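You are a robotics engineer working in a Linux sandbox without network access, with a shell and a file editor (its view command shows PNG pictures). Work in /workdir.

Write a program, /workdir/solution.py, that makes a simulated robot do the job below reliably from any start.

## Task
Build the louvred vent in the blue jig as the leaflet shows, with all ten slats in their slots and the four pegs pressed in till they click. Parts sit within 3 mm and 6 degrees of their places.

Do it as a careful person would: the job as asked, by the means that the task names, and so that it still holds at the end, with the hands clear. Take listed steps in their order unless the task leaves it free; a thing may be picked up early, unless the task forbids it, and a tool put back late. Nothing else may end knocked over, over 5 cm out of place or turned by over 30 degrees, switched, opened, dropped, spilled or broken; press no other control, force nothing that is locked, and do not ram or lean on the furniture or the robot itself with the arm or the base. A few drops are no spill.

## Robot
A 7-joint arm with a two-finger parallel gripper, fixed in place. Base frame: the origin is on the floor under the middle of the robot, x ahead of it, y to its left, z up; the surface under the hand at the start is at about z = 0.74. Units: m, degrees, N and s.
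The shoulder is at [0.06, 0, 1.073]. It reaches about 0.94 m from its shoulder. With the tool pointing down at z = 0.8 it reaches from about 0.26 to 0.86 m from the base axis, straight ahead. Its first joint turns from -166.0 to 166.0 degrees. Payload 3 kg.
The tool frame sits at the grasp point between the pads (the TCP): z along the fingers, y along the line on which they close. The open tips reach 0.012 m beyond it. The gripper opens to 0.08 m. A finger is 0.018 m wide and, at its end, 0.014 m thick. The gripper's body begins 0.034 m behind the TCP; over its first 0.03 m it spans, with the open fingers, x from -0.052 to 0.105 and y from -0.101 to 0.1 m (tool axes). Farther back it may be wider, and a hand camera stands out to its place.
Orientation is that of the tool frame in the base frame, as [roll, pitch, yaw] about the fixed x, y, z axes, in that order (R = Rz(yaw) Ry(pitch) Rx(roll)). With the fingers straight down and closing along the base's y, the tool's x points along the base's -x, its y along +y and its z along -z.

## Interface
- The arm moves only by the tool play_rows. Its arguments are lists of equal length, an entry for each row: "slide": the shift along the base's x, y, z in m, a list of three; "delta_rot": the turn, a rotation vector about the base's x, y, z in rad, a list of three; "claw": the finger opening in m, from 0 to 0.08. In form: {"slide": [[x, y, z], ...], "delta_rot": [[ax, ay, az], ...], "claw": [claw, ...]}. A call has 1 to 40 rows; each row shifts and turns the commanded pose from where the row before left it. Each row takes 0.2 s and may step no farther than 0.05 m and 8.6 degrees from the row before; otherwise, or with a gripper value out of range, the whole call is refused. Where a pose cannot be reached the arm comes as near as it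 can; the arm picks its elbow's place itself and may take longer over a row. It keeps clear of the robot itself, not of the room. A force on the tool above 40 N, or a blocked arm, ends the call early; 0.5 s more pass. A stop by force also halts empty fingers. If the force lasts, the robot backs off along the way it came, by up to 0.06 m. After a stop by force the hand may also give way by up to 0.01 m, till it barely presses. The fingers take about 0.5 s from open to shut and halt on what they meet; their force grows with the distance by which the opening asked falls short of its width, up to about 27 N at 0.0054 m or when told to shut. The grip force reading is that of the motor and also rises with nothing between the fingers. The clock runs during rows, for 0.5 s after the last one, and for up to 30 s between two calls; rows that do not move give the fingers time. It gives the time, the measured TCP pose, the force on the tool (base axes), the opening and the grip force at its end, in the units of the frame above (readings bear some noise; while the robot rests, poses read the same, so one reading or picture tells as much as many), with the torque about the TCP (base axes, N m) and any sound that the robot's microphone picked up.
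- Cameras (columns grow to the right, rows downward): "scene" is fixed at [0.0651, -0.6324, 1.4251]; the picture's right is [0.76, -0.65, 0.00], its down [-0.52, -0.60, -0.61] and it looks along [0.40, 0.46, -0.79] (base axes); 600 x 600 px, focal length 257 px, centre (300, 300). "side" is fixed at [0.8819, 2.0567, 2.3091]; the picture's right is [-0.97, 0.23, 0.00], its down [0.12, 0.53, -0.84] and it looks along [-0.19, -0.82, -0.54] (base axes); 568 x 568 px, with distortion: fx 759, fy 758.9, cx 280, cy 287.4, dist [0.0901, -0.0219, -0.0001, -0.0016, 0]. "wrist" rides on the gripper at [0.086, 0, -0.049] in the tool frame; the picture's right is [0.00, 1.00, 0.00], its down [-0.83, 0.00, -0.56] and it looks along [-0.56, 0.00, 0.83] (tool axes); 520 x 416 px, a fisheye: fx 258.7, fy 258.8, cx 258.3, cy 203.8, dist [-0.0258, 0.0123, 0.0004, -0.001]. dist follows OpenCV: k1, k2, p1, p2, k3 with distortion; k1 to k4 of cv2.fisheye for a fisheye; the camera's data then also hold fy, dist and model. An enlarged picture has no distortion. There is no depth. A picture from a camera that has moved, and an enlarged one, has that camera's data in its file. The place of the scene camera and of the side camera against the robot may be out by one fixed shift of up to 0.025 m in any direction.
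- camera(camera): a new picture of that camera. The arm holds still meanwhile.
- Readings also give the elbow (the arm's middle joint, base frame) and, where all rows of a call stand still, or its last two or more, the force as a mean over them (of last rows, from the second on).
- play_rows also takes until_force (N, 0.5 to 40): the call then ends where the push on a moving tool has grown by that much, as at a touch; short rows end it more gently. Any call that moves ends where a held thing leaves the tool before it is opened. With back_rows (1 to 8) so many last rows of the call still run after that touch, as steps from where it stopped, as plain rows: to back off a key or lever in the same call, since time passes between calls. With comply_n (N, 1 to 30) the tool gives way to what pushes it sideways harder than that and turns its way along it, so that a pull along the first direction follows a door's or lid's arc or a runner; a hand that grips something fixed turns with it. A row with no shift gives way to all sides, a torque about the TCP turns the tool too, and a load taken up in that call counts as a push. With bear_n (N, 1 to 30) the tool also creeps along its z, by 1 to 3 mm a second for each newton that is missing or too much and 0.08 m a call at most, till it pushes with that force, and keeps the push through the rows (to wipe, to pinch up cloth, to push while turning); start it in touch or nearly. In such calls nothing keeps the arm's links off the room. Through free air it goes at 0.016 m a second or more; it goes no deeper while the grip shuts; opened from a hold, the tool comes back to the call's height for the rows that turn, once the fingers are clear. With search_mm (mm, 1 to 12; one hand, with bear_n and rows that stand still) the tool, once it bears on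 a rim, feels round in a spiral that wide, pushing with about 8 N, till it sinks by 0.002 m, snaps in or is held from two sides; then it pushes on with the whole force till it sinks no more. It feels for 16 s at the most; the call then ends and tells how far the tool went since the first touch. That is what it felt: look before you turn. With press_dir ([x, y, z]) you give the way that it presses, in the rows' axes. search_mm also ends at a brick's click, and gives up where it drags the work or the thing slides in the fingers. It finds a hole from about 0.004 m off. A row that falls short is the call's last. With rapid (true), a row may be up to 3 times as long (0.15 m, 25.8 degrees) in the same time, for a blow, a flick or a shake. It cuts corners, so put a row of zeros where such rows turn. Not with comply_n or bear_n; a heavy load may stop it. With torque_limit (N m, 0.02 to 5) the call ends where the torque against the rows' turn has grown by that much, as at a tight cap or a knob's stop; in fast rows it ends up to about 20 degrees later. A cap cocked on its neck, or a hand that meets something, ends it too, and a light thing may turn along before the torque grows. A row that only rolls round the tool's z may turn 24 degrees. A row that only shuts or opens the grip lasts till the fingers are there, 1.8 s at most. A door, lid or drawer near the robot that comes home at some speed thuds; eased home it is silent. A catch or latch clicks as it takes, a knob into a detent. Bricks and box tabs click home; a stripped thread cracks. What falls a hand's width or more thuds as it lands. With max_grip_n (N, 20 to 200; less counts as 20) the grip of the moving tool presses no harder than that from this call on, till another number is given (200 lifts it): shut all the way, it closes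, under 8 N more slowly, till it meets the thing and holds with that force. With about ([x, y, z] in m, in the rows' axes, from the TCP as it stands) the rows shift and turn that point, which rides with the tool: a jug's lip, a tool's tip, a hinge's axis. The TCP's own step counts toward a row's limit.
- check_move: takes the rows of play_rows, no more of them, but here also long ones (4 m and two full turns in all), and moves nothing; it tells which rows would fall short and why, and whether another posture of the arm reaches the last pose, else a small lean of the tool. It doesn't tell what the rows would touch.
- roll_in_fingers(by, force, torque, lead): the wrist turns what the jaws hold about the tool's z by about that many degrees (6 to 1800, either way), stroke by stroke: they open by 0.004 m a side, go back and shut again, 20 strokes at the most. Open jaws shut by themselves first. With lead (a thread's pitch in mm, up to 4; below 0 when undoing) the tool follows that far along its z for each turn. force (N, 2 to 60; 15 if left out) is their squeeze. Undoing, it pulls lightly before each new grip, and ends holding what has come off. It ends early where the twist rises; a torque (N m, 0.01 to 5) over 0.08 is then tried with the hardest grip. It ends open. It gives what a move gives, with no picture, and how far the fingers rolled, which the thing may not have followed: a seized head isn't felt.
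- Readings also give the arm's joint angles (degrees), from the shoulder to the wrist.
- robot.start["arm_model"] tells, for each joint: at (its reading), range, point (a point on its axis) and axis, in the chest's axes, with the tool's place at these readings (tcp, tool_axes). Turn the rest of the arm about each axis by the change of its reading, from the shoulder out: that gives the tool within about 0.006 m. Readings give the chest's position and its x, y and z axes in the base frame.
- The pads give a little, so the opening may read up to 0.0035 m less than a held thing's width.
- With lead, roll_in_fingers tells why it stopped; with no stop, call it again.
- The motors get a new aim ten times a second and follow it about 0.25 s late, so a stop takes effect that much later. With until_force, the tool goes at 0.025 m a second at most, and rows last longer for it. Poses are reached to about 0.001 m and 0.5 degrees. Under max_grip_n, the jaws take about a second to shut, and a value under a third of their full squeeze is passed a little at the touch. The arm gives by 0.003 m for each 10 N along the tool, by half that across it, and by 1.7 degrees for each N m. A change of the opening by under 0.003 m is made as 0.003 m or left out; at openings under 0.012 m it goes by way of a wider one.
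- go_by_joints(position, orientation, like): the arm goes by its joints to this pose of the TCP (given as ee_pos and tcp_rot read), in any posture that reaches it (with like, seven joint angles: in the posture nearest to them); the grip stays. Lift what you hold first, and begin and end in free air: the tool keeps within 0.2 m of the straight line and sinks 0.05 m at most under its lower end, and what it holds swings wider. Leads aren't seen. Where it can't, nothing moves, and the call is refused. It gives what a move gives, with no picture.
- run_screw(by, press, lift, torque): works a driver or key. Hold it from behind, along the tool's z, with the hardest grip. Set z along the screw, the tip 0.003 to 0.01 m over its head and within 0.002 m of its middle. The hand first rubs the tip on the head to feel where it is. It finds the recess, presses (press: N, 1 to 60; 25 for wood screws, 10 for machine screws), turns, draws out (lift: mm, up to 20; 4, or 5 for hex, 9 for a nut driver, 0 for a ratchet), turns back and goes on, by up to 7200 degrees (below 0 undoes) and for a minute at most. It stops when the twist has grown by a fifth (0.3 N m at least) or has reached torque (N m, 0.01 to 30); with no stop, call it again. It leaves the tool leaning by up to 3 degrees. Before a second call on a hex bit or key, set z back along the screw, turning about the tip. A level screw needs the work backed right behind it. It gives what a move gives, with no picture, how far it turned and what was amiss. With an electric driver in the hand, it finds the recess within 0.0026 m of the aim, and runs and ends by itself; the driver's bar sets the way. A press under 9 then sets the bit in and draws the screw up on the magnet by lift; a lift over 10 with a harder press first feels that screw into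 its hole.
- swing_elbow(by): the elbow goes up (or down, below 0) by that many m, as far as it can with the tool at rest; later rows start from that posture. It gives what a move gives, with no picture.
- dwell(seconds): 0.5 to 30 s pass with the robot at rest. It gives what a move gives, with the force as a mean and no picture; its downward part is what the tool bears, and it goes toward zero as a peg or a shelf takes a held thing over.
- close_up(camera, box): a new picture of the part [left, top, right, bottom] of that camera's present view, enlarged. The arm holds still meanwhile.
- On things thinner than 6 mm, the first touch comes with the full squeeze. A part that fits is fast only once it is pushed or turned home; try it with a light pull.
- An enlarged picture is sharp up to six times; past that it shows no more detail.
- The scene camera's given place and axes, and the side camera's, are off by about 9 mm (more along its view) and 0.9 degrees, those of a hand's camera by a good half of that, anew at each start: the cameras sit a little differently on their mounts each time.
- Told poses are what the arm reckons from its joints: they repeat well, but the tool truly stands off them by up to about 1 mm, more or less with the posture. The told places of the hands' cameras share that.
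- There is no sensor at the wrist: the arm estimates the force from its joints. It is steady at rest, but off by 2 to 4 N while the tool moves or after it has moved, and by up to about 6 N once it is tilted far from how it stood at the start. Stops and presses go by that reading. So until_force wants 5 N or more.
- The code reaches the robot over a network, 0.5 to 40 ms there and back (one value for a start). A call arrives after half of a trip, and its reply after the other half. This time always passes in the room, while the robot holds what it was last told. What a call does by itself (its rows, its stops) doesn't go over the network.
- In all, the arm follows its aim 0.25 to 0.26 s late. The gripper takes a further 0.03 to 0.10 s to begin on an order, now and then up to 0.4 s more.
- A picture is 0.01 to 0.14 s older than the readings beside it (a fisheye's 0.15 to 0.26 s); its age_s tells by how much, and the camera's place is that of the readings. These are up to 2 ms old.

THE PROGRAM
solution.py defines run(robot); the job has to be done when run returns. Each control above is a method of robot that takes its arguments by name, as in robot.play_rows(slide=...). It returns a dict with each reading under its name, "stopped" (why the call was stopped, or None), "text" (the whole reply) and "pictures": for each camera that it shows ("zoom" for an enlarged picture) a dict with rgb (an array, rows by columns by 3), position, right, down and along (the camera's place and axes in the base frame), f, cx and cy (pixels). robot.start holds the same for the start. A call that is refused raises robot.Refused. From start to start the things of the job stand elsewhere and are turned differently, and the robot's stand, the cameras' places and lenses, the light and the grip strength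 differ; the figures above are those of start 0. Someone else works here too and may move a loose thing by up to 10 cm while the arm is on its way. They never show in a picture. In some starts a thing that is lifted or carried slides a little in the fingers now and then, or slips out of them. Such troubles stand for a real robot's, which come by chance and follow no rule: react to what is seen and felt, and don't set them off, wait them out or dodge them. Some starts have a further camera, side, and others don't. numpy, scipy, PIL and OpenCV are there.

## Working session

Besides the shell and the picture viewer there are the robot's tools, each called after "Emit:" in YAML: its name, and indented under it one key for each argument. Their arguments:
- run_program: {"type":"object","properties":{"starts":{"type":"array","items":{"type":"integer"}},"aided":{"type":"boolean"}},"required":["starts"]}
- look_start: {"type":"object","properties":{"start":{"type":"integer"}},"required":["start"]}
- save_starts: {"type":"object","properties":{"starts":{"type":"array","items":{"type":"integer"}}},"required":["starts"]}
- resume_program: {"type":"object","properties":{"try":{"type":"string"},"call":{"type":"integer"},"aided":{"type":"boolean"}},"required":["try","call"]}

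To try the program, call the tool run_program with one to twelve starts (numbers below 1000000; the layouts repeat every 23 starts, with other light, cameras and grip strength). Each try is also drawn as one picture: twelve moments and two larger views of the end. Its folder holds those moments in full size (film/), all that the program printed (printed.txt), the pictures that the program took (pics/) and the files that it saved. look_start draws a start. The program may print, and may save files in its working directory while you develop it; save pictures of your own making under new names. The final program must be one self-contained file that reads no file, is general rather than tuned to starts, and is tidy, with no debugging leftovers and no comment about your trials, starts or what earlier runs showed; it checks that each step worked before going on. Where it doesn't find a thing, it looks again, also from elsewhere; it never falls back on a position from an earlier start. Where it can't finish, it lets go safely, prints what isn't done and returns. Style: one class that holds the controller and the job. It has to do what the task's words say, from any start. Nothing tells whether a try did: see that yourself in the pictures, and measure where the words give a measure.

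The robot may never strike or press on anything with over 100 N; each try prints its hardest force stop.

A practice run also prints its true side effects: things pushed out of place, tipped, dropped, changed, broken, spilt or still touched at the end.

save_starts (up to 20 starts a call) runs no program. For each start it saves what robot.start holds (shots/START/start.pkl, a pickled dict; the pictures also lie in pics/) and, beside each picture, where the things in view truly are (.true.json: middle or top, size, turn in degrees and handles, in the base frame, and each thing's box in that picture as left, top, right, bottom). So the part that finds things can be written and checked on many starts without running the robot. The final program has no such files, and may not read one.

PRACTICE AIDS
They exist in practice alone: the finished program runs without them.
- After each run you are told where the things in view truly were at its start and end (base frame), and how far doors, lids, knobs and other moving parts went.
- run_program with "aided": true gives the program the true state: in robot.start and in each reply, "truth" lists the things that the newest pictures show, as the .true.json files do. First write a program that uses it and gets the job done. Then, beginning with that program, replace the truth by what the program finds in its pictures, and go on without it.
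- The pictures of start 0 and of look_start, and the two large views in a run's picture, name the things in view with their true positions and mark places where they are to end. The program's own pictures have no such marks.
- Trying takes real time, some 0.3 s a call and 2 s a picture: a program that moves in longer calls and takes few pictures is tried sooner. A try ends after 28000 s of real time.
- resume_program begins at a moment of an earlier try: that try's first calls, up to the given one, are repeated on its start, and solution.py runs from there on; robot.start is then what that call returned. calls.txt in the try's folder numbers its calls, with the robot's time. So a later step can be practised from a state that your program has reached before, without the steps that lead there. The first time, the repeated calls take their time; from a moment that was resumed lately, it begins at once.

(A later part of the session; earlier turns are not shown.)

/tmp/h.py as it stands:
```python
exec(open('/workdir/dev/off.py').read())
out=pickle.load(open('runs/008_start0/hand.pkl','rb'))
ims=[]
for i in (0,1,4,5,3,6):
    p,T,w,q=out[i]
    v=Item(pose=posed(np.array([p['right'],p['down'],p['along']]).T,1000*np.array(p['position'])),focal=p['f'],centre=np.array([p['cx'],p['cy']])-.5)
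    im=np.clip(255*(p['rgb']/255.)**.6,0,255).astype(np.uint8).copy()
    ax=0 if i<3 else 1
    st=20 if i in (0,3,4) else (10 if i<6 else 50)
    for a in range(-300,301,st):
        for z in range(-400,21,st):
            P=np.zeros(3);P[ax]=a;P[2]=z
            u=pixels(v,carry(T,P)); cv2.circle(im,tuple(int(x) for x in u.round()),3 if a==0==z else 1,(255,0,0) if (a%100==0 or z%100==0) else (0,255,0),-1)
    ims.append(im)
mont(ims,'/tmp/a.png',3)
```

Emit:
run_program:
  starts: [23,24,25,32,34,35]
  aided: true

```text
start 23: the program ran to its end; ended at 1069 s after 565 calls; force stops 0; side effects: none; picture: runs/041_start23/film.png
truly, at the start (base frame, m): near louvre stile middle [0.467, 0.048, 0.76], turned 177.0 degrees; dovetailed rail middle [0.508, 0.239, 0.76], turned 1.0 degrees; cover strip middle [0.297, -0.226, 0.746], turned -92.0 degrees; louvre slat middle [0.293, 0.237, 0.77], turned 148.0 degrees; louvre slat middle [0.323, 0.223, 0.77], turned 148.0 degrees; louvre slat middle [0.353, 0.209, 0.77], turned 148.0 degrees; louvre slat middle [0.383, 0.195, 0.77], turned 148.0 degrees; louvre slat middle [0.413, 0.181, 0.77], turned 148.0 degrees; far louvre stile middle [0.55, -0.461, 0.76], turned -2.0 degrees; dovetailed rail middle [0.486, -0.599, 0.76], turned -5.0 degrees; cover strip middle [0.614, -0.212, 0.746], turned 87.0 degrees; louvre slat middle [0.287, -0.632, 0.77], turned 0.0 degrees; louvre slat middle [0.32, -0.631, 0.77], turned 0.0 degrees; louvre slat middle [0.352, -0.629, 0.77], turned 0.0 degrees; louvre slat middle [0.385, -0.628, 0.77], turned 0.0 degrees; louvre slat middle [0.418, -0.626, 0.77], turned 0.0 degrees
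truly, at the end (base frame, m): near louvre stile middle [0.365, -0.21, 0.769], turned -90.0 degrees; dovetailed rail middle [0.445, -0.042, 0.769], turned -90.0 degrees; cover strip middle [0.297, -0.226, 0.746], turned -92.0 degrees; louvre slat middle [0.293, 0.237, 0.77], turned -11.0 degrees; louvre slat middle [0.445, -0.167, 0.769], turned 90.0 degrees; louvre slat middle [0.444, -0.139, 0.769], turned 90.0 degrees; louvre slat middle [0.445, -0.111, 0.769], turned 90.0 degrees; louvre slat middle [0.445, -0.083, 0.769], turned 90.0 degrees; far louvre stile middle [0.525, -0.21, 0.769], turned -90.0 degrees; dovetailed rail middle [0.445, -0.377, 0.769], turned -90.0 degrees; cover strip middle [0.614, -0.212, 0.746], turned 87.0 degrees; louvre slat middle [0.286, -0.632, 0.77], turned 2.0 degrees; louvre slat middle [0.319, -0.631, 0.77], turned 2.0 degrees; louvre slat middle [0.495, -0.453, 0.743], turned 93.0 degrees; louvre slat middle [0.445, -0.223, 0.769], turned 90.0 degrees; louvre slat middle [0.444, -0.195, 0.769], turned 90.0 degrees
Setback: the rail slipped out of the fingers.
Setback: the slat slipped out of the fingers.
Setback: something is in the way at the slat.
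Setback: the slat was not caught by the fingers.
Stopped, because dev limit. Not done: slat 7, slat 8, slat 9, slat 10, near cover strip, far cover strip, peg 1, peg 2, peg 3, peg 4.

start 24: the program ran to its end; ended at 1410 s after 855 calls; force stops 0; side effects: lv strip0 is still touched; picture: runs/041_start24/film.png
truly, at the start (base frame, m): near louvre stile middle [0.277, 0.577, 0.76], turned -135.0 degrees; dovetailed rail middle [0.282, 0.837, 0.76], turned 42.0 degrees; cover strip middle [0.345, 0.259, 0.746], turned -44.0 degrees; louvre slat middle [0.021, 0.558, 0.77], turned -94.0 degrees; louvre slat middle [0.042, 0.583, 0.77], turned -94.0 degrees; louvre slat middle [0.064, 0.608, 0.77], turned -93.0 degrees; louvre slat middle [0.085, 0.633, 0.77], turned -94.0 degrees; louvre slat middle [0.107, 0.658, 0.77], turned -94.0 degrees; far louvre stile middle [0.797, 0.362, 0.76], turned -42.0 degrees; dovetailed rail middle [0.812, 0.124, 0.76], turned 44.0 degrees; cover strip middle [0.634, 0.437, 0.746], turned 134.0 degrees; louvre slat middle [0.624, -0.026, 0.77], turned -135.0 degrees; louvre slat middle [0.646, -0.001, 0.77], turned -135.0 degrees; louvre slat middle [0.667, 0.024, 0.77], turned -135.0 degrees; louvre slat middle [0.689, 0.049, 0.77], turned -135.0 degrees; louvre slat middle [0.711, 0.074, 0.77], turned -135.0 degrees
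truly, at the end (base frame, m): near louvre stile middle [0.407, 0.322, 0.769], turned -45.0 degrees; dovetailed rail middle [0.344, 0.498, 0.769], turned 135.0 degrees; cover strip middle [0.323, 0.198, 0.775], turned 31.0 degrees; louvre slat middle [0.552, 0.29, 0.769], turned 135.0 degrees; louvre slat middle [0.532, 0.31, 0.769], turned 135.0 degrees; louvre slat middle [0.413, 0.428, 0.769], turned 135.0 degrees; louvre slat middle [0.394, 0.448, 0.769], turned 135.0 degrees; louvre slat middle [0.374, 0.468, 0.769], turned 135.0 degrees; far louvre stile middle [0.52, 0.436, 0.769], turned -45.0 degrees; dovetailed rail middle [0.582, 0.26, 0.769], turned -45.0 degrees; cover strip middle [0.633, 0.438, 0.746], turned 134.0 degrees; louvre slat middle [0.512, 0.329, 0.769], turned 135.0 degrees; louvre slat middle [0.493, 0.349, 0.769], turned 135.0 degrees; louvre slat middle [0.473, 0.369, 0.769], turned 135.0 degrees; louvre slat middle [0.453, 0.389, 0.769], turned 135.0 degrees; louvre slat middle [0.433, 0.409, 0.769], turned 135.0 degrees
Setback: the slat slipped out of the fingers.
Setback: the strip slipped out of the fingers.
Setback: the strip did not go into its place.
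Setback: the strip did not go into its place.
Stopped, because dev limit. Not done: near cover strip, far cover strip, peg 1, peg 2, peg 3, peg 4.

start 25: the program ran to its end; ended at 1712 s after 910 calls; force stops 0; side effects: none; picture: runs/041_start25/film.png
truly, at the start (base frame, m): near louvre stile middle [0.501, 0.186, 0.76], turned 0.0 degrees; dovetailed rail middle [0.651, 0.382, 0.76], turned -96.0 degrees; cover strip middle [0.34, -0.046, 0.746], turned -89.0 degrees; louvre slat middle [0.355, 0.322, 0.77], turned 180.0 degrees; louvre slat middle [0.387, 0.329, 0.77], turned 180.0 degrees; louvre slat middle [0.419, 0.337, 0.77], turned 180.0 degrees; louvre slat middle [0.451, 0.345, 0.77], turned 180.0 degrees; louvre slat middle [0.483, 0.353, 0.77], turned 180.0 degrees; far louvre stile middle [0.52, -0.382, 0.76], turned 0.0 degrees; dovetailed rail middle [0.638, -0.605, 0.76], turned -86.0 degrees; cover strip middle [0.74, -0.062, 0.746], turned 91.0 degrees; louvre slat middle [0.356, -0.509, 0.77], turned -145.0 degrees; louvre slat middle [0.389, -0.505, 0.77], turned -145.0 degrees; louvre slat middle [0.422, -0.501, 0.77], turned -145.0 degrees; louvre slat middle [0.454, -0.497, 0.77], turned -145.0 degrees; louvre slat middle [0.487, -0.492, 0.77], turned -145.0 degrees
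truly, at the end (base frame, m): near louvre stile middle [0.415, -0.11, 0.769], turned -90.0 degrees; dovetailed rail middle [0.495, 0.058, 0.769], turned 90.0 degrees; cover strip middle [0.416, -0.109, 0.795], turned -90.0 degrees; louvre slat middle [0.495, -0.04, 0.769], turned 90.0 degrees; louvre slat middle [0.495, -0.012, 0.769], turned 90.0 degrees; louvre slat middle [0.495, 0.016, 0.769], turned 90.0 degrees; louvre slat middle [0.494, -0.208, 0.769], turned 90.0 degrees; louvre slat middle [0.495, -0.236, 0.769], turned 90.0 degrees; far louvre stile middle [0.575, -0.11, 0.769], turned -90.0 degrees; dovetailed rail middle [0.495, -0.278, 0.769], turned 90.0 degrees; cover strip middle [0.576, -0.11, 0.795], turned 90.0 degrees; louvre slat middle [0.495, -0.152, 0.769], turned 90.0 degrees; louvre slat middle [0.495, -0.124, 0.769], turned 90.0 degrees; louvre slat middle [0.494, -0.096, 0.769], turned 90.0 degrees; louvre slat middle [0.495, -0.068, 0.769], turned 90.0 degrees; louvre slat middle [0.494, -0.18, 0.769], turned -90.0 degrees
Setback: the far stile slipped out of the fingers.
Setback: the rail slipped out of the fingers.
Setback: the slat slipped out of the fingers.
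Setback: the slat slipped out of the fingers.
Setback: the strip slipped out of the fingers.
Setback: the strip was not caught by the fingers.
Setback: the strip was not caught by the fingers.
Stopped, because dev limit. Not done: far cover strip, peg 1, peg 2, peg 3, peg 4.

start 32: the program ran to its end; ended at 257 s after 121 calls; force stops 0; side effects: none; picture: runs/041_start32/film.png
truly, at the start (base frame, m): near louvre stile middle [0.518, 0.154, 0.76], turned 176.0 degrees; dovetailed rail middle [0.538, 0.295, 0.76], turned -11.0 degrees; cover strip middle [0.355, -0.091, 0.746], turned -91.0 degrees; louvre slat middle [0.316, 0.324, 0.77], turned 179.0 degrees; louvre slat middle [0.349, 0.322, 0.77], turned 179.0 degrees; louvre slat middle [0.382, 0.321, 0.77], turned 180.0 degrees; louvre slat middle [0.415, 0.319, 0.77], turned 178.0 degrees; louvre slat middle [0.448, 0.317, 0.77], turned 179.0 degrees; far louvre stile middle [0.559, -0.363, 0.76], turned 4.0 degrees; dovetailed rail middle [0.659, -0.625, 0.76], turned -88.0 degrees; cover strip middle [0.683, -0.113, 0.746], turned -90.0 degrees; louvre slat middle [0.313, -0.541, 0.77], turned 180.0 degrees; louvre slat middle [0.346, -0.543, 0.77], turned 180.0 degrees; louvre slat middle [0.379, -0.545, 0.77], turned 180.0 degrees; louvre slat middle [0.412, -0.546, 0.77], turned 180.0 degrees; louvre slat middle [0.445, -0.548, 0.77], turned 180.0 degrees
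truly, at the end (base frame, m): near louvre stile middle [0.518, 0.154, 0.76], turned 176.0 degrees; dovetailed rail middle [0.538, 0.295, 0.76], turned -11.0 degrees; cover strip middle [0.355, -0.091, 0.746], turned -91.0 degrees; louvre slat middle [0.316, 0.324, 0.77], turned 179.0 degrees; louvre slat middle [0.349, 0.322, 0.77], turned 179.0 degrees; louvre slat middle [0.382, 0.321, 0.77], turned 180.0 degrees; louvre slat middle [0.415, 0.319, 0.77], turned 178.0 degrees; louvre slat middle [0.448, 0.317, 0.77], turned 179.0 degrees; far louvre stile middle [0.559, -0.363, 0.76], turned 4.0 degrees; dovetailed rail middle [0.659, -0.625, 0.76], turned -88.0 degrees; cover strip middle [0.683, -0.113, 0.746], turned -90.0 degrees; louvre slat middle [0.313, -0.541, 0.77], turned 180.0 degrees; louvre slat middle [0.346, -0.543, 0.77], turned 180.0 degrees; louvre slat middle [0.379, -0.545, 0.77], turned 180.0 degrees; louvre slat middle [0.412, -0.546, 0.77], turned 180.0 degrees; louvre slat middle [0.445, -0.548, 0.77], turned 180.0 degrees
Setback: something is in the way at the peg.
Setback: something is in the way at the peg.
Setback: something is in the way at the peg.
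Stopped, because dev limit. Not done: far stile, near stile, left rail, right rail, slat 1, slat 2, slat 3, slat 4, slat 5, slat 6, slat 7, slat 8, slat 9, slat 10, near cover strip, far cover strip, peg 1, peg 2, peg 3, peg 4.

start 34: the program ran to its end; ended at 1734 s after 929 calls; force stops 0; side effects: none; picture: runs/041_start34/film.png
truly, at the start (base frame, m): near louvre stile middle [0.285, 0.489, 0.76], turned -136.0 degrees; dovetailed rail middle [0.164, 0.642, 0.76], turned 50.0 degrees; cover strip middle [0.341, 0.201, 0.746], turned -46.0 degrees; louvre slat middle [0.04, 0.473, 0.77], turned -98.0 degrees; louvre slat middle [0.06, 0.499, 0.77], turned -98.0 degrees; louvre slat middle [0.079, 0.526, 0.77], turned -96.0 degrees; louvre slat middle [0.099, 0.552, 0.77], turned -98.0 degrees; louvre slat middle [0.118, 0.579, 0.77], turned -98.0 degrees; far louvre stile middle [0.665, 0.109, 0.76], turned 46.0 degrees; dovetailed rail middle [0.791, 0.017, 0.76], turned 54.0 degrees; cover strip middle [0.59, 0.458, 0.746], turned -60.0 degrees; louvre slat middle [0.613, -0.104, 0.77], turned -132.0 degrees; louvre slat middle [0.638, -0.083, 0.77], turned -132.0 degrees; louvre slat middle [0.664, -0.062, 0.77], turned -132.0 degrees; louvre slat middle [0.689, -0.041, 0.77], turned -132.0 degrees; louvre slat middle [0.715, -0.02, 0.77], turned -132.0 degrees
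truly, at the end (base frame, m): near louvre stile middle [0.407, 0.251, 0.769], turned -45.0 degrees; dovetailed rail middle [0.345, 0.427, 0.769], turned 135.0 degrees; cover strip middle [0.407, 0.251, 0.795], turned -45.0 degrees; louvre slat middle [0.552, 0.219, 0.769], turned 135.0 degrees; louvre slat middle [0.433, 0.338, 0.769], turned 135.0 degrees; louvre slat middle [0.413, 0.357, 0.769], turned 135.0 degrees; louvre slat middle [0.393, 0.377, 0.769], turned 135.0 degrees; louvre slat middle [0.374, 0.398, 0.769], turned 135.0 degrees; far louvre stile middle [0.52, 0.365, 0.769], turned -45.0 degrees; dovetailed rail middle [0.582, 0.189, 0.769], turned -45.0 degrees; cover strip middle [0.52, 0.365, 0.795], turned -45.0 degrees; louvre slat middle [0.532, 0.239, 0.769], turned 135.0 degrees; louvre slat middle [0.513, 0.259, 0.769], turned 135.0 degrees; louvre slat middle [0.493, 0.278, 0.769], turned 135.0 degrees; louvre slat middle [0.473, 0.298, 0.769], turned 135.0 degrees; louvre slat middle [0.453, 0.318, 0.769], turned 135.0 degrees
Setback: the peg was not caught by the fingers.
Setback: the slat slipped out of the fingers.
Setback: the peg slipped out of the fingers.
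Setback: no peg can be taken.
Setback: no peg can be taken.
Setback: no peg can be taken.
Stopped, because dev limit. Not done: peg 4.

start 35: the program ran to its end; ended at 1739 s after 974 calls; force stops 1, the hardest at 40 N; side effects: none; picture: runs/041_start35/film.png
truly, at the start (base frame, m): near louvre stile middle [0.517, 0.216, 0.76], turned 177.0 degrees; dovetailed rail middle [0.539, 0.399, 0.76], turned -7.0 degrees; cover strip middle [0.316, -0.07, 0.746], turned -87.0 degrees; louvre slat middle [0.325, 0.41, 0.77], turned -180.0 degrees; louvre slat middle [0.355, 0.398, 0.77], turned -180.0 degrees; louvre slat middle [0.386, 0.385, 0.77], turned -180.0 degrees; louvre slat middle [0.417, 0.373, 0.77], turned -180.0 degrees; louvre slat middle [0.447, 0.361, 0.77], turned -180.0 degrees; far louvre stile middle [0.505, -0.317, 0.76], turned 0.0 degrees; dovetailed rail middle [0.538, -0.461, 0.76], turned 12.0 degrees; cover strip middle [0.639, -0.083, 0.746], turned -87.0 degrees; louvre slat middle [0.319, -0.5, 0.77], turned -180.0 degrees; louvre slat middle [0.352, -0.498, 0.77], turned -180.0 degrees; louvre slat middle [0.385, -0.496, 0.77], turned -180.0 degrees; louvre slat middle [0.418, -0.495, 0.77], turned -180.0 degrees; louvre slat middle [0.451, -0.493, 0.77], turned -180.0 degrees
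truly, at the end (base frame, m): near louvre stile middle [0.415, -0.059, 0.769], turned -90.0 degrees; dovetailed rail middle [0.496, 0.108, 0.769], turned -90.0 degrees; cover strip middle [0.336, -0.104, 0.746], turned -87.0 degrees; louvre slat middle [0.379, 0.412, 0.77], turned 156.0 degrees; louvre slat middle [0.406, 0.399, 0.77], turned -24.0 degrees; louvre slat middle [0.452, 0.421, 0.77], turned -24.0 degrees; louvre slat middle [0.469, 0.373, 0.77], turned 156.0 degrees; louvre slat middle [0.53, 0.346, 0.768], turned -118.0 degrees; far louvre stile middle [0.575, -0.059, 0.769], turned -90.0 degrees; dovetailed rail middle [0.495, -0.227, 0.769], turned -90.0 degrees; cover strip middle [0.639, -0.083, 0.746], turned -87.0 degrees; louvre slat middle [0.319, -0.5, 0.77], turned -180.0 degrees; louvre slat middle [0.352, -0.498, 0.77], turned -180.0 degrees; louvre slat middle [0.385, -0.496, 0.77], turned -180.0 degrees; louvre slat middle [0.418, -0.495, 0.77], turned -180.0 degrees; louvre slat middle [0.451, -0.493, 0.77], turned -180.0 degrees
Setback: the near stile slipped out of the fingers.
Setback: the rail slipped out of the fingers.
Setback: the rail slipped out of the fingers.
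Setback: the slat is not in its slot.
Setback: the slat did not go into its place.
Setback: the slat did not go into its place.
Stopped, because dev limit. Not done: slat 1, slat 2, slat 3, slat 4, slat 5, slat 6, slat 7, slat 8, slat 9, slat 10, near cover strip, far cover strip, peg 1, peg 2, peg 3, peg 4.
```

```bash
cd /workdir; ls; ls runs | tail -12; wc -l src/*.py; cat dev/build.sh; cat dev/n.sh; cat dev/h_t.py; cat dev/h_c.py
```

```text
dev
pics
runs
shots
solution.py
src
start0
040_start23
040_start24
040_start25
040_start32
040_start34
040_start35
041_start23
041_start24
041_start25
041_start32
041_start34
041_start35
   107 src/a_head.py
   330 src/b_shapes.py
   297 src/c_vision.py
   259 src/d_arm.py
   335 src/e_look.py
   555 src/f_job.py
  1883 total
#!/bin/bash
cd /workdir; cat src/*.py > solution.py
for h in "$@"; do cat dev/h_$h.py >> solution.py; done
python3 -c "import solution"
#!/bin/bash
# n.sh run from to
sed -e 's# / stops so far[^/]*##; s#stops so far[^/]*/ ##' /workdir/runs/$1/notes.txt | grep -v -e posture -e measure -e 'stops so far' -e 'stopped in row [0-9]*: force$' | awk -v a=${2:-0} -v b=${3:-99999} '{n=substr($1,2)+0; if(n>=a&&n<=b)print}' | cut -c1-170

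LIMIT=3
STEPS=1
def run(robot):
    b = begin(robot); resumed=CALLS[0]
    _ck=checkpoint; fails=[0]; first=b.done
    def ck(b,tag):
        _ck(b,tag); fails[0]=fails[0]+1 if tag=='setback' else 0
        if fails[0]>=LIMIT or (b.done-first>=STEPS and first<14): raise KeyboardInterrupt
    globals()['checkpoint']=ck
    try:
        if resumed and (b.lost or b.held): b.attempt(b.recover,1)
        elif resumed: b.attempt(b.set_right)
        b.build()
    except KeyboardInterrupt: print('dev stop')
    finally: dump(b)

# deliberate drops, to practise the recovery
RESUME=None
LIMIT=3
CHANCE={'slat':0.15,'strip':0.5,'peg':0.4,'rail':0.5,'near stile':0.5,'far stile':0.5}
SEED=3
def run(robot):
    b = begin(robot,RESUME)
    rng=np.random.default_rng(SEED+int(abs(robot.start['ee_pos'][1])*1e4))
    left=[None]; inner=b.robot; fetch=b.fetch; lift=b.lift; armed=[0]; fails=[0]
    class R:
        start=inner.start; Refused=inner.Refused
        def __getattr__(s,n): return getattr(inner,n)
        def play_rows(s,**k):
            n=len(k['claw'])
            if not b.held: left[0]=None
            if left[0] is not None:
                if left[0]<n:
                    k['claw']=k['claw'][:left[0]]+[b.held.width/1000+.008]*(n-left[0]); note('DROP',b.held.kind,left[0],n); left[0]=None
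                    inner.play_rows(**k)
                    return inner.play_rows(slide=[[0,0,0]]*8,delta_rot=[[0,0,0]]*8,claw=[k['claw'][-1]]*4+[0]*4)
                left[0]-=n
            return inner.play_rows(**k)
    b.robot=R()
    def fetch2(kind,t):
        armed[0]=fails[0]==0 and rng.random()<CHANCE[kind]; return fetch(kind,t)
    def lift2():
        if armed[0]: left[0]=int(rng.integers(4,30)); armed[0]=0
        lift()
    b.fetch=fetch2; b.lift=lift2
    _ck=checkpoint
    def ck(b,tag):
        _ck(b,tag); fails[0]=fails[0]+1 if tag=='setback' else 0
        if fails[0]>=LIMIT: raise RuntimeError('dev limit')
    globals()['checkpoint']=ck
    try: b.build()
    finally: dump(b)
```

```bash
cd /workdir; cat src/f_job.py
```

```text
    # ------------------------------------------------------------ planning a part's way

    def deliveries(self, ways, targets, obstacles):
        """The grasps with which a thing can be brought to one of the targets, each with its best target."""
        costs = self.rate([(target, way) for way in ways for target in targets], obstacles).reshape(-1, len(targets))
        return [Item(grasp=way, target=targets[row.argmin()], cost=way.cost + row.min())
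                for way, row in zip(ways, costs) if np.isfinite(row).any()]

    def best_plan(self, thing, plans, obstacles, least_room=0.0):
        costs = self.rate([(thing.pose, plan.grasp) for plan in plans], obstacles, least_room)
        costs += [plan.cost for plan in plans]
        return plans[costs.argmin()] if np.isfinite(costs).any() else None

    def usable(self, thing, ways, obstacles):
        """The grasps with which the thing can be taken where it lies, the best first."""
        costs = self.rate([(thing.pose, way) for way in ways], obstacles) + [way.cost for way in ways]
        return [ways[k] for k in np.argsort(costs) if costs[k] < np.inf]

    def lie_clear(self, thing, poses, clearance):
        """At which of the poses the thing would lie on the bench or the jig's middle, clear of all else."""
        boxes = carry_boxes(inverse(self.jig) @ [thing.pose, *poses], [bounds(thing.kind, np.eye(4))])
        middle, spread = boxes[:, 0, :, 3], (np.abs(boxes[..., :3]) @ boxes[..., 4:])[:, 0, :, 0]
        extent, height = np.abs(middle[:, :2] - BENCH_MIDDLE) + spread[:, :2], (middle - spread)[:, 2]
        on_bench = (extent < np.clip(extent[0] + 1, BENCH_HALF - 25, BENCH_HALF - 15)).all(1) & (height < 2 - JIG_THICKNESS)
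        on_plate = (np.abs(middle) < PLATE - 15)[:, :2].all(1) & (np.abs(height - PLATE[2]) < 3)
        boxes[on_plate, :, 2, 3] += clearance + 3
        gap = gaps(carry_boxes([self.jig], boxes[:, 0]), self.obstacles(thing)[1:])[0]
        return ((on_bench | on_plate) & (gap > clearance))[1:]

    def free_places(self, thing, clearance):
        """Poses at which the thing could be put down, the nearest first."""
        rest, long = resting(thing.kind, quarter_of(thing.kind, thing.pose)), SHAPES[thing.kind].high[0] > 100
        flat = inverse(self.jig) @ thing.pose @ inverse(rest)
        here, angle = flat[:2, 3], bearing(flat[:3, 0])
        spots = np.vstack([ring(*here, -JIG_THICKNESS, far, 24 if far else 1)
                           for far in (0, 20, 40, 60, 80, 110, 140, 180, 230, 290, 360, 440)])
        moves = list(product(spots, angle + np.array((0, 10, -10) if long else range(0, 360, 30))))
        if thing.fallen and SHAPES[thing.kind].high[0] > 90:
            spots = [*product(range(-560, 561, 20), range(-160, 321, 20), [-JIG_THICKNESS]),
                     *product(range(-80, 81, 20), range(-45, 46, 9), [PLATE[2]])]
            moves += product(spots, range(0, 360, 90 if long else 45))
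        moves.sort(key=lambda move: np.hypot(*move[0][:2] - here) + abs(wrap(move[1] - angle)) / 3)
        poses = np.array([self.jig @ shift(*spot) @ turn("z", heading) @ rest for spot, heading in moves])
        return poses[self.lie_clear(thing, poses, clearance)]

    def plan_move(self, thing, plans, later):
        """A makeshift grasp, and a place from which one of the plans will work among the `later` obstacles."""
        now = self.obstacles(thing)
        ways = self.usable(thing, grasps(thing.kind, True, quarter_of(thing.kind, thing.pose)), now)
        rest = shift(z=self.bench) @ resting(thing.kind, quarter_of(thing.kind, thing.pose))
        plans = [plan for plan in plans if gaps(carry_boxes([rest @ plan.grasp.pose], plan.grasp.boxes), now[:1]).min() > 0]
        plans = sorted(plans, key=lambda plan: plan.cost)[::len(plans) // 20 + 1]
        places = self.free_places(thing, 25 if thing.kind == "peg" else 5) if ways and plans else []
        for room, drop, tried in ((6.0, 0, ways[:10]), (1.0, 5 * (thing.kind == "peg"), ways[::len(ways) // 40 + 1])):
            for first in range(0, len(places), 40):
                batch = places[first:first + 40]
                costs = self.rate([(place, plan.grasp) for place in batch for plan in plans], later, room)
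                share = np.isfinite(costs).reshape(len(batch), -1).mean(1)
                for place in batch[share > (0.9 if thing.kind == "peg" else 0)]:
                    target = shift(z=drop) @ place
                    for way, cost in zip(tried, self.rate([(target, way.shut or way) for way in tried], now, room / 2)):
                        if cost < np.inf and (way.lifts or self.slides_freely(thing, way, place, now)):
                            return Item(grasp=way, target=target)
        return None

    def slides_freely(self, thing, grasp, place, obstacles):
        poses = [thing.pose, *line(thing.pose, shift(*place[:2, 3], thing.pose[2, 3]), 10), place]
        gap = gaps(carry_boxes(poses, [bounds(thing.kind, np.eye(4))]), obstacles[1:])
        return (apart(thing.pose, place)[1] < 15 and gap.min() > min(2, gap[0, 0] - 2)
                and np.isfinite(self.rate([(pose, grasp) for pose in poses], obstacles)).all())

    # ------------------------------------------------------------ handling

    def pick(self, thing, grasp):
        """Grips the thing, after a last look from close by."""
        shape, covers = SHAPES[thing.kind], self.covers(thing)
        views = [self.see_from_above(thing)] if shape.high[0] > 100 else []
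        self.opening, out = grasp.opening, way_out(thing.pose @ grasp.pose)
        self.go(shift(*HOVER * out) @ thing.pose @ grasp.pose)
        views.append(self.see(thing))
        pose, share = fit_lengthwise(views, shape, thing.pose, covers)
        near, near_share = fit_resting(views[-1:], shape, pose, 2, covers)
        note("pick", thing.kind, views[-1].n, "share", share, near_share, pp(inverse(thing.pose) @ pose), grasp.opening, pp(grasp.pose @ DOWN))
        doubtful = min(share, near_share) < (0.25 if thing.inspected else 0.45)
        if doubtful or apart(pose, near)[0] > 4 or apart(pose, thing.pose)[0] > 10:
            self.lose(thing, "is no longer where it was")
        if thing.kind == "slat" and not thing.fallen:
            self.berths = [berth for berth in self.berths[-4:] if apart(berth, pose)[0] > 20] + [pose]
        thing.home, thing.grasp, goal = pose, grasp.shut or grasp, pose @ grasp.pose
        above = shift(*out * min(HOVER, carry(pose, shape.corners)[:, 2].max() + 24 - goal[2, 3])) @ goal
        self.glide(above, pace=5, until_force=9)
        self.settle(above)
        self.glide(goal, pace=3, until_force=9)
        if apart(self.tool, goal)[0] > 3:
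            raise InterruptedError(f"something is in the way at the {thing.kind}")
        self.settle(goal)
        for opening in range(grasp.opening - 4, 11, -4) if grasp.shut else ():
            self.set_jaws(opening)
        self.set_jaws(0.0)
        note("  grip", self.width, pp(inverse(goal) @ self.tool), self.reading["force"])
        slack = 8 if abs(grasp.pose[2, 1]) > 0.15 else 3
        if abs(self.width - grasp.width) > slack:
            self.set_jaws(grasp.opening)
            self.lose(thing, "was not caught by the fingers")
        miss = (inverse(self.tool) @ goal)[:3, 3]
        thing.grip, thing.width = shift(miss[0], 0, miss[2]) @ inverse(thing.grasp.pose), self.width
        thing.pose = self.tool @ thing.grip
        thing.snapshot, thing.first_grip = self.see(thing, 10), thing.grip
        self.held, thing.built = thing, False

    def lift(self):
        """A slat that stands in a slot is drawn out along it."""
        upward = self.held.pose[:3, 2]
        way = 25 * upward if self.held.kind == "slat" and upward[2] > 0.6 else 15 * UP
        self.follow([shift(*way) @ self.aim], pace=4)
        self.rise(HOVER - way[2])

    def check_grip(self, moves):
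        """Looks whether the held thing has made one of the moves since the fingers shut, and allows for it."""
        thing = self.held
        thing.pose = self.tool @ thing.first_grip
        view = self.see(thing, 10)
        move = slide_between(thing.snapshot, view, SHAPES[thing.kind], thing.first_grip, moves)
        if move is not None: note("  SLID")
        thing.grip = thing.first_grip if move is None else move @ thing.first_grip
        thing.pose = self.tool @ thing.grip
        return view

    def sight(self, view):
        """How far to aim off, going by the held part's end and the stile that the camera sees under it."""
        held, error = self.held, np.zeros(3)
        stile = min(self.built("stile"), key=lambda stile: apart(stile.pose, view.pose)[0])
        for thing, slack, sign in ((stile, (1.5, 1.5, 0, 0, 0, 0), 1), (held, (2, 0.5, 0, 0, 0, 0.3), -1)):
            pose, share = fit_pose([view], SHAPES[thing.kind], thing.pose, slack, (2.5, 1.2, 0.6), self.covers(thing))
            error += sign * (share > 0.45) * (pose - thing.pose)[:3, 3].clip(-1.5, 1.5)
            note("  sight", thing.kind, share, (pose - thing.pose)[:3, 3] @ self.jig[:3, :2])
        return error

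    def lower(self, target, way, tolerance, offsets=((0, 0),), force=9, sighted=False):
        """Takes the held thing along `way` to the target; where it meets a rim it tries a little aside."""
        def tool_at(share, offset=(0, 0)):
            return shift(*self.jig[:3, :2] @ offset * side - share * way) @ target @ inverse(thing.grip)

        thing, length, share, side = self.held, np.linalg.norm(way), 1.0, 1
        self.go(shift(z=25) @ tool_at(1))
        view = self.check_grip(SLIDES)
        if sighted:
            target = shift(*self.sight(view)) @ target
        for count, offset in enumerate(offsets):
            self.glide(tool_at(share, offset), pace=6, until_force=12)
            self.settle(tool_at(share, offset))
            self.glide(tool_at(-1 / length, offset), pace=2, until_force=force)
            short = (tool_at(0, offset) - self.tool)[:3, 3] @ way / length
            if sighted and (short > tolerance or thing.kind == "slat"):
                self.check_grip(PIVOTS)
            ends = np.outer((1, -1), (SHAPES[thing.kind].high[0] * sighted, 0, 0))
            shorts = (carry(tool_at(0, offset) @ thing.grip, ends) - carry(self.tool @ thing.grip, ends)) @ way / length
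            note("  down", offset, short, shorts, self.reading["force"], self.reading["torque"])
            if shorts.max() < tolerance:
                return True
            if count == 0 and np.ptp(shorts) > 4:
                side = -np.sign(target[:3, :3] @ ends[shorts.argmax()] @ self.jig[:3, 1])
            share = (shorts.max() + 3) / length
            self.follow([shift(*-3 * way / length) @ self.aim], pace=3)
        return False

    def insert(self, *arguments, **options):
        if not self.lower(*arguments, **options):
            raise InterruptedError(f"the {self.held.kind} did not go into its place")

    def let_go(self, opening, away):
        thing, self.held = self.held, None
        thing.pose = self.tool @ thing.grip
        self.set_jaws(opening)
        self.follow([shift(*20 * unit(away)) @ self.aim], pace=6)
        self.rise(HOVER - 20)

    def drag(self, thing, plan):
        start = thing.pose @ plan.grasp.pose
        self.opening = 0.0
        self.go(shift(z=HOVER) @ start)
        self.glide(start, pace=4, until_force=6)
        self.glide(plan.target @ plan.grasp.pose, pace=4, bear_n=7)
        self.aim = self.tool
        self.rise(HOVER)

    def relocate(self, thing, plan):
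        if plan.grasp.width:
            self.pick(thing, plan.grasp)
            if plan.grasp.lifts:
                self.lift()
                self.lower(plan.target, -10 * UP, 3)
            else:
                self.glide(plan.target @ inverse(thing.grip), pace=6, spin=2)
            self.let_go(thing.grasp.opening, UP)
        else:
            self.drag(thing, plan)
        thing.pose = plan.target.copy()
        if thing.kind == "peg":
            thing.pose[2, 3] = self.bench + resting("peg")[2, 3]
        view = self.see_from_above(thing)
        thing.pose, share = fit_resting([view], SHAPES[thing.kind], thing.pose, 16, self.covers(thing))
        note("  relocated", view.n, share, pp(inverse(plan.target) @ thing.pose))
        if share < 0.75:
            self.review(thing)

    def move_aside(self, thing, plans, later):
        """Moves a thing that can't be taken properly where it lies to where it can."""
        plan = self.plan_move(thing, plans, later)
        if not plan and thing.fallen:  # then at least to where it can be lifted
            ways = [way for way in grasps(thing.kind, True, quarter_of(thing.kind, thing.pose)) if way.lifts]
            plan = self.plan_move(thing, [Item(grasp=way, cost=way.cost) for way in ways], later)
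        note("move aside", thing.kind, pp(inverse(self.jig) @ thing.pose), plan and pp(inverse(self.jig) @ plan.target))
        if plan:
            self.relocate(thing, plan)
        return plan is not None

    def plan_roll(self, thing):
        """How the thing can be tipped onto its next face, and the move that it needs first, if any."""
        obstacles, quarter = self.obstacles(thing), quarter_of(thing.kind, thing.pose)
        carriers = [way for way in self.usable(thing, grasps(thing.kind, True, quarter), obstacles) if way.lifts]
        carriers = carriers[:8] + carriers[8::len(carriers) // 16 + 1]
        places = np.array([thing.pose, *(self.free_places(thing, 5) if carriers else [])])
        landed = places @ tipped(thing.kind, quarter, 90)
        inward = (inverse(self.jig) @ landed @ [*bounds(thing.kind, np.eye(4))[:, 3], 1])[:, 1] > -165
        places = places[self.lie_clear(thing, landed, 5) & inward]
        for (ways, angle, lift), first in product(tippings(thing.kind, quarter), range(0, len(places), 40)):
            batch, tip = places[first:first + 40], tipped(thing.kind, quarter, angle, lift)
            costs = self.rate([(pose, way) for pose in (*batch, *batch @ tip) for way in ways], obstacles, 6.0, 1.0)
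            costs = costs.reshape(2, len(batch), -1).sum(0) + [way.cost for way in ways]
            stays = (batch == thing.pose).all((1, 2))
            for k in np.argsort(costs.min(1) - 30 * stays):
                if costs[k].min() < np.inf:
                    moves = [] if stays[k] else self.deliveries(carriers, [batch[k]], obstacles)
                    move = self.best_plan(thing, moves, obstacles)
                    if move or stays[k]:
                        return Item(grasp=ways[costs[k].argmin()], angle=angle, lift=lift, move=move)
        return None

    def roll_over(self, thing):
        """Tips a long part that lies on a wrong face onto its next one, if it can."""
        quarter, plan = quarter_of(thing.kind, thing.pose), self.plan_roll(thing)
        if not plan:
            return self.move_aside(thing, [], self.obstacles(thing))
        note("roll over", thing.kind, quarter, plan.angle, plan.lift, pp(plan.grasp.pose)[0], plan.move and pp(inverse(self.jig) @ plan.move.target @ inverse(resting(thing.kind, quarter))))
< truncated lines 247-267 >
... to its rack, if it can: a flat one is first stood on end in it."""
        others = [other.pose for other in self.loose("slat") if other is not slat]
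        targets = [berth @ turn("z", flip) for berth in self.berths for flip in FLIPS
                   if all(apart(berth, pose)[0] > 20 for pose in others)]
        if abs(slat.pose[2, 0]) > 0.7:
            ways, targets = end_grasps(0), targets + [target @ turn("x", 180) for target in targets]
        elif quarter_of("slat", slat.pose):
            ways = end_grasps(1)
            targets = [target @ shift(z=SLAT_HALF[0] - SLAT_HALF[2]) @ turn("y", angle)
                       for target in targets for angle in (90, -90)]
        else:
            ways = grasps("slat", True)
        obstacles = self.obstacles(slat)
        plans = self.deliveries(ways, targets, obstacles) if targets else []
        plan = self.best_plan(slat, plans, obstacles)
        note("rerack", len(plans), plan and pp(inverse(self.jig) @ plan.target))
        if not plan:
            return quarter_of("slat", slat.pose) and self.move_aside(slat, plans, obstacles)
        self.pick(slat, plan.grasp)
        self.lift()
        across = plan.target[:3, 1] @ self.jig[:3, :2]
        self.insert(plan.target, -18 * UP, 6.0, [1.2 * across * (-1) ** k * (k // 2) for k in range(1, 18)], 7)
        self.let_go(plan.grasp.opening, UP)
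        self.review(slat)
        return True

    def set_right(self):
        """Brings the parts that have fallen over the right way up, as far as there is room to."""
        for thing in [thing for thing in self.things if thing.fallen and thing.kind != "block"]:
            for _ in range(5):
                if not (thing.fallen and self.rerack(thing) if thing.kind == "slat"
                        else quarter_of(thing.kind, thing.pose) and self.roll_over(thing)):
                    break

    def make_room(self):
        """Pegs and strips that the frame or their neighbours would hem in are moved while that is possible."""
        for thing in self.loose("peg") + self.loose("strip"):
            later = self.obstacles(thing, STRIP_TOP if thing.kind == "peg" else FRAME_TOP)
            plans = [Item(grasp=way, cost=way.cost) for way in grasps(thing.kind)]
            if np.isinf(self.rate([(thing.pose, plan.grasp) for plan in plans], later, 3.0)).all():
                self.move_aside(thing, plans, later)

    def fetch(self, kind, targets):
        """Lifts a thing of the kind with a grasp that suits one of the targets."""
        things = [thing for thing in self.loose(kind) if not (quarter_of(kind, thing.pose) or stands(thing))]
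        for thing in sorted(things, key=lambda thing: (not thing.fallen, apart(thing.pose, targets[0])[0])):
            obstacles = self.obstacles(thing)
            plans = self.deliveries(grasps(kind), targets, obstacles)
            plan = self.best_plan(thing, plans, obstacles)
            if not plan and (self.rerack(thing) if kind == "slat" else self.move_aside(thing, plans, obstacles)):
                plan = self.best_plan(thing, plans, obstacles)
            if plan:
                self.pick(thing, plan.grasp)
                self.lift()
                return thing, plan
        raise InterruptedError(f"no {kind} can be taken" if things else f"no loose {kind} was found")

    # ------------------------------------------------------------ the steps

    def built(self, word):
        return [thing for thing in self.things if thing.built and word in thing.kind]

    def spanning(self, points, height):
        """The level pose midway between two points, with its x along the jig's x or y."""
        first, second = sorted(carry(inverse(self.jig), points), key=np.sum)
        return self.jig @ shift(*(first + second)[:2] / 2, height) @ turn("z", bearing(second - first))

    def across_stiles(self, x, height):
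        return self.spanning([carry(stile.pose, (x, 0, 20)) for stile in self.built("stile")], height)

    def hole_in(self, kind, x, y):
        """The mouth of the hole in a rail or strip at this corner of the frame."""
        reach, top = (STILE_Y if kind == "rail" else RAIL_X), SHAPES[kind].high[2]
        holes = [carry(thing.pose, (end, 0, top)) for thing in self.built(kind) for end in (reach, -reach)]
        return min(holes, key=lambda hole: np.linalg.norm(hole - carry(self.jig, (x, y, 0))))

    def miss_of(self, thing, target):
        """Looks how far the ends of a part that was laid lie off their places."""
        shape, thing.pose = SHAPES[thing.kind], target
        view = self.see_from_above(thing)
        thing.pose, share = fit_pose([view], shape, target, (5, 5, 0.3, 0.1, 2, 3), (8, 4, 2, 1), self.covers(thing))
        miss = np.abs(carry(inverse(target) @ thing.pose, [shape.low, shape.high]) - [shape.low, shape.high]).max(0)
        note("  placed", view.n, share, pp(inverse(target) @ thing.pose), miss)
        if share < 0.5 or miss[2] > 3:
            self.lose(thing, "does not lie in its place")
        return miss[:2].max()

    def lay(self, kind, place, drop, tolerance):
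        """Lays a stile, rail or strip straight down into its place, and again if it lies a little off."""
        thing, plan = self.fetch(kind, [place] if "stile" in kind else [place, place @ turn("z", 180)])
        for tries in range(4):
            if tries:
                self.pick(thing, plan.grasp)
                self.lift()
            self.insert(plan.target, -drop * UP, drop / 3.3, 1.2 * TRIES, 12, sighted=kind == "rail")
            self.let_go(plan.grasp.opening, UP)
            if self.miss_of(thing, plan.target) < tolerance + 0.3 * tries:
                thing.built, thing.fallen = True, False
                return
        self.lose(thing, "does not stay in its place")

    def lay_stile(self, kind, side):
        self.tell_stiles_apart()
        self.lay(kind, self.jig @ shift(0, side * (STILE_Y + 0.3)), 22, 2.0)

    def lay_rail(self, side):
        self.lay("rail", self.across_stiles(side * RAIL_X, 0), 46, 2.0)

    def lay_strip(self, side):
        for rail in self.built("rail"):
            self.measure(rail, self.see_from_above(rail))
        holes = [self.hole_in("rail", end * RAIL_X, side * STILE_Y) for end in (-1, 1)]
        self.lay("strip", self.spanning(holes, FRAME_TOP), 8, 1.3)

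    def measure(self, thing, view):
        """Follows the small shifts of a part that is built in."""
        pose, share = fit_pose([view], SHAPES[thing.kind], thing.pose, (1, 1, 0, 0, 0, 0.1), (2, 1), self.covers(thing))
        note("   measure", thing.kind, view.n, share, pp(inverse(self.jig) @ pose)[[0, 1, 5]])
        if share > 0.45:
            thing.pose = pose

    def slot(self, number):
        """The pose of a slat that is home in the slot."""
        return self.across_stiles(SLOT_X[number], 20) @ turn("x", SLOT_LEAN) @ shift(z=0.7)

    def slat_stands_out(self, slat, number):
        """How far the two ends of the slat stand out of its slot."""
        slat.pose = self.slot(number) @ shift(z=12)
        view = self.see_from_above(slat, 25)
        fits = [fit_pose([view], SHAPES["slat"], self.slot(number) @ shift(z=out), (0.5, 0, 8, 0, 2, 0.3), (4, 2, 1),
                         self.covers(slat)) for out in (0, 9, 18, 27, 36)]
        slat.pose, share = max(fits, key=lambda fit: fit[1])
        note("  placed", view.n, share, pp(inverse(self.slot(number)) @ slat.pose))
        for stile in self.built("stile"):
            self.measure(stile, view)
        ends = carry(inverse(self.slot(number)) @ slat.pose, [(70, 0, 0), (-70, 0, 0)])
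        if share < 0.5 or ends[:, 2].min() < -6:
            self.lose(slat, "is not in its slot")
        return ends[:, 2]

    def poke(self, thing, point, way, heading):
        """Pushes along `way` up to the point with the tips of the shut fingers."""
        tools = [shift(*point) @ turn("z", bearing(self.jig[:3, 0]) + heading + flip) @ DOWN @ shift(z=-FINGER_TIP)
                 for flip in FLIPS]
        _, room, gap = self.assess(tools, hand_boxes(0), self.obstacles(thing))
        tool = tools[np.minimum(room, gap).argmax()]
        start = shift(*-way) @ tool
        self.opening = 0.0
        self.go(shift(z=30) @ start)
        self.glide(start, pace=5, until_force=9)
        self.settle(start)
        self.glide(tool, pace=1.5, until_force=8)
        note("  poked", pp(inverse(tool) @ self.tool), room, gap)
        self.glide(start, pace=4)
        self.rise(HOVER)

    def nudge_slat(self, slat, number, outs):
        """Pushes an end that has caught on a stile off it, else the whole slat down its slot."""
        slot, end = self.slot(number), np.sign(outs[0] - outs[1])
        if outs.max() > 30:
            point = carry(slot, (end * (SLAT_HALF[0] + 7), 0, 30))
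            self.poke(slat, point, -end * 12 * slot[:3, 0], 90)
        else:
            point = carry(slot, (end * 40, 0, SLAT_HALF[2] + 1))
            self.poke(slat, point, -(outs.max() + 6) * slot[:3, 2], 0)

    def fit_slat(self, number):
        """The hand can't lean as far as the slot does, so the slat is set into its mouth and slides home."""
        mouth = self.slot(number) @ shift(0, -0.5, 15.5) @ turn("x", -10) @ shift(z=SLAT_HALF[2])
        slat, plan = self.fetch("slat", [mouth, mouth @ turn("z", 180)])
        self.insert(plan.target, -16 * mouth[:3, 2], 2.8, SLAT_TRIES, sighted=True)
        self.let_go(15, mouth[:3, 2])
        for _ in range(4):
            outs = self.slat_stands_out(slat, number)
            if outs.max() < 2.5:
                slat.pose, slat.built = self.slot(number), True
                return
            self.nudge_slat(slat, number, outs)
        self.lose(slat, "does not go home in its slot")

    def press_peg(self, peg, hole):
        """Presses slowly on the peg's head till it clicks. The hand keeps over the hole, and rocks a peg that binds."""
        tools = [hole @ shift(z=SHAPES["peg"].high[2] + FINGER_TIP) @ turn("z", 30 * k) @ DOWN for k in range(12)]
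        _, room, gap = self.assess(tools, hand_boxes(0), self.obstacles(peg))
        home = tools[np.minimum(room, gap).argmax()]
        above = shift(z=50) @ home
        self.opening = 0.0
        self.go(above)
        self.settle(above)
        idle, asides = self.reading["force"][2], list(1.2 * TRIES)
        self.glide(home, pace=2, until_force=6)
        for _ in range(70):
            force = self.reading["force"][2] - idle
            asides = asides[int(force > 27):]
            if not asides or (self.snapped and force > 18):
                break
            drift = (self.tool - home)[:2, 3] - asides[0]
            self.follow([shift(*-0.8 * drift.clip(-2, 2), np.clip((force - 32) / 5, -3, 1)) @ self.aim], pace=1)
        note("  pressed", self.snapped, self.tool[:3, 3] - home[:3, 3], force, len(asides))
        peg.pose = shift(z=max(0, self.tool[2, 3] - home[2, 3])) @ hole
        self.follow([above], pace=8)

    def fit_peg(self, x, y):
        corner = x * RAIL_X, y * STILE_Y
        lower, upper = self.hole_in("rail", *corner), self.hole_in("strip", *corner)
        hole = posed(self.jig[:3, :3], (*(0.6 * lower + 0.4 * upper)[:2], self.jig[2, 3] + STRIP_TOP))
        note("hole", lower - upper)
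        peg = next((peg for peg in self.loose("peg") if stands(peg) and apart(peg.pose, hole)[0] < 45), None)
        if not peg:
            peg, plan = self.fetch("peg", [hole @ shift(z=23) @ turn("z", angle) for angle in range(0, 360, 15)])
            self.snapped = False
            self.insert(plan.target, -26 * UP, 7.0, 1.6 * TRIES, 7)
            self.let_go(plan.grasp.opening, UP)
        self.press_peg(peg, shift(*(lower - hole[:3, 3])[:2]) @ hole)
        if not self.snapped:
            raise InterruptedError("the peg did not click")
        peg.built, peg.fallen, self.snapped = True, False, False

    # ------------------------------------------------------------ the job

    def prepare(self):
        self.find_jig()
        views = self.survey_views()
        self.find_leaflet(views)
        self.calibrate()
        for view in views:
            view.pose = view.tool @ self.mount
        self.fixtures = [box(self.jig, corners.min(0), corners.max(0)) for corners in SHAPES["jig"].solids]
        self.fixtures.append(box(self.jig, -PLATE, PLATE))
        self.find_leaflet(views)
        self.take_stock(views)

    def put_back(self):
        self.rise(max(0, self.bench + 110 - self.aim[2, 3]))
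        if self.held:
            self.lower(self.held.home, -16 * UP, 4.0, TRIES)
            self.let_go(self.held.grasp.opening, UP)

    def recover(self, failures):
        """Puts back what the hand still holds, looks at the whole bench again, and tidies it."""
        self.put_back()
        self.opening = 80.0
        self.look_again(20 * (failures - 1) * (-1) ** failures)
        self.set_right()

    def attempt(self, step, *arguments):
        for failures in range(5):
            try:
                if failures:
                    self.recover(failures)
                return step(*arguments)
            except InterruptedError as setback:
                print(f"Setback: {setback}.")
                note("SETBACK", setback); checkpoint(self, "setback")
        raise RuntimeError("a step failed again and again")

    def steps(self):
        return [("far stile", self.lay_stile, "far stile", 1), ("near stile", self.lay_stile, "near stile", -1),
                ("left rail", self.lay_rail, -1), ("right rail", self.lay_rail, 1),
                *((f"slat {number + 1}", self.fit_slat, number) for number in range(10)),
                ("near cover strip", self.lay_strip, -1), ("far cover strip", self.lay_strip, 1),
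                *((f"peg {number + 1}", self.fit_peg, *corner) for number, corner in enumerate(product((-1, 1), (-1, 1))))]

    def withdraw(self):
        """Leaves the hand empty and well above the bench."""
        with suppress(InterruptedError):
            self.put_back()
        self.rise(max(0, self.bench + 220 - self.aim[2, 3]))

    def build(self):
        steps = self.steps()
        try:
            if not self.things:
                self.prepare()
                note(len(self.things)); checkpoint(self, "prepared")
            for name, step, *arguments in steps[self.done:]:
                if step not in (self.fit_slat, self.fit_peg):
                    self.attempt(self.make_room)
                self.attempt(step, *arguments)
                self.done += 1
                checkpoint(self, name)
            print("The vent is built.")
        except (RuntimeError, self.robot.Refused) as reason:
            print(f"Stopped, because {reason}. Not done: {', '.join(step[0] for step in steps[self.done:])}.")
        self.withdraw()


def run(robot):
    VentBuilder(robot).build()
```

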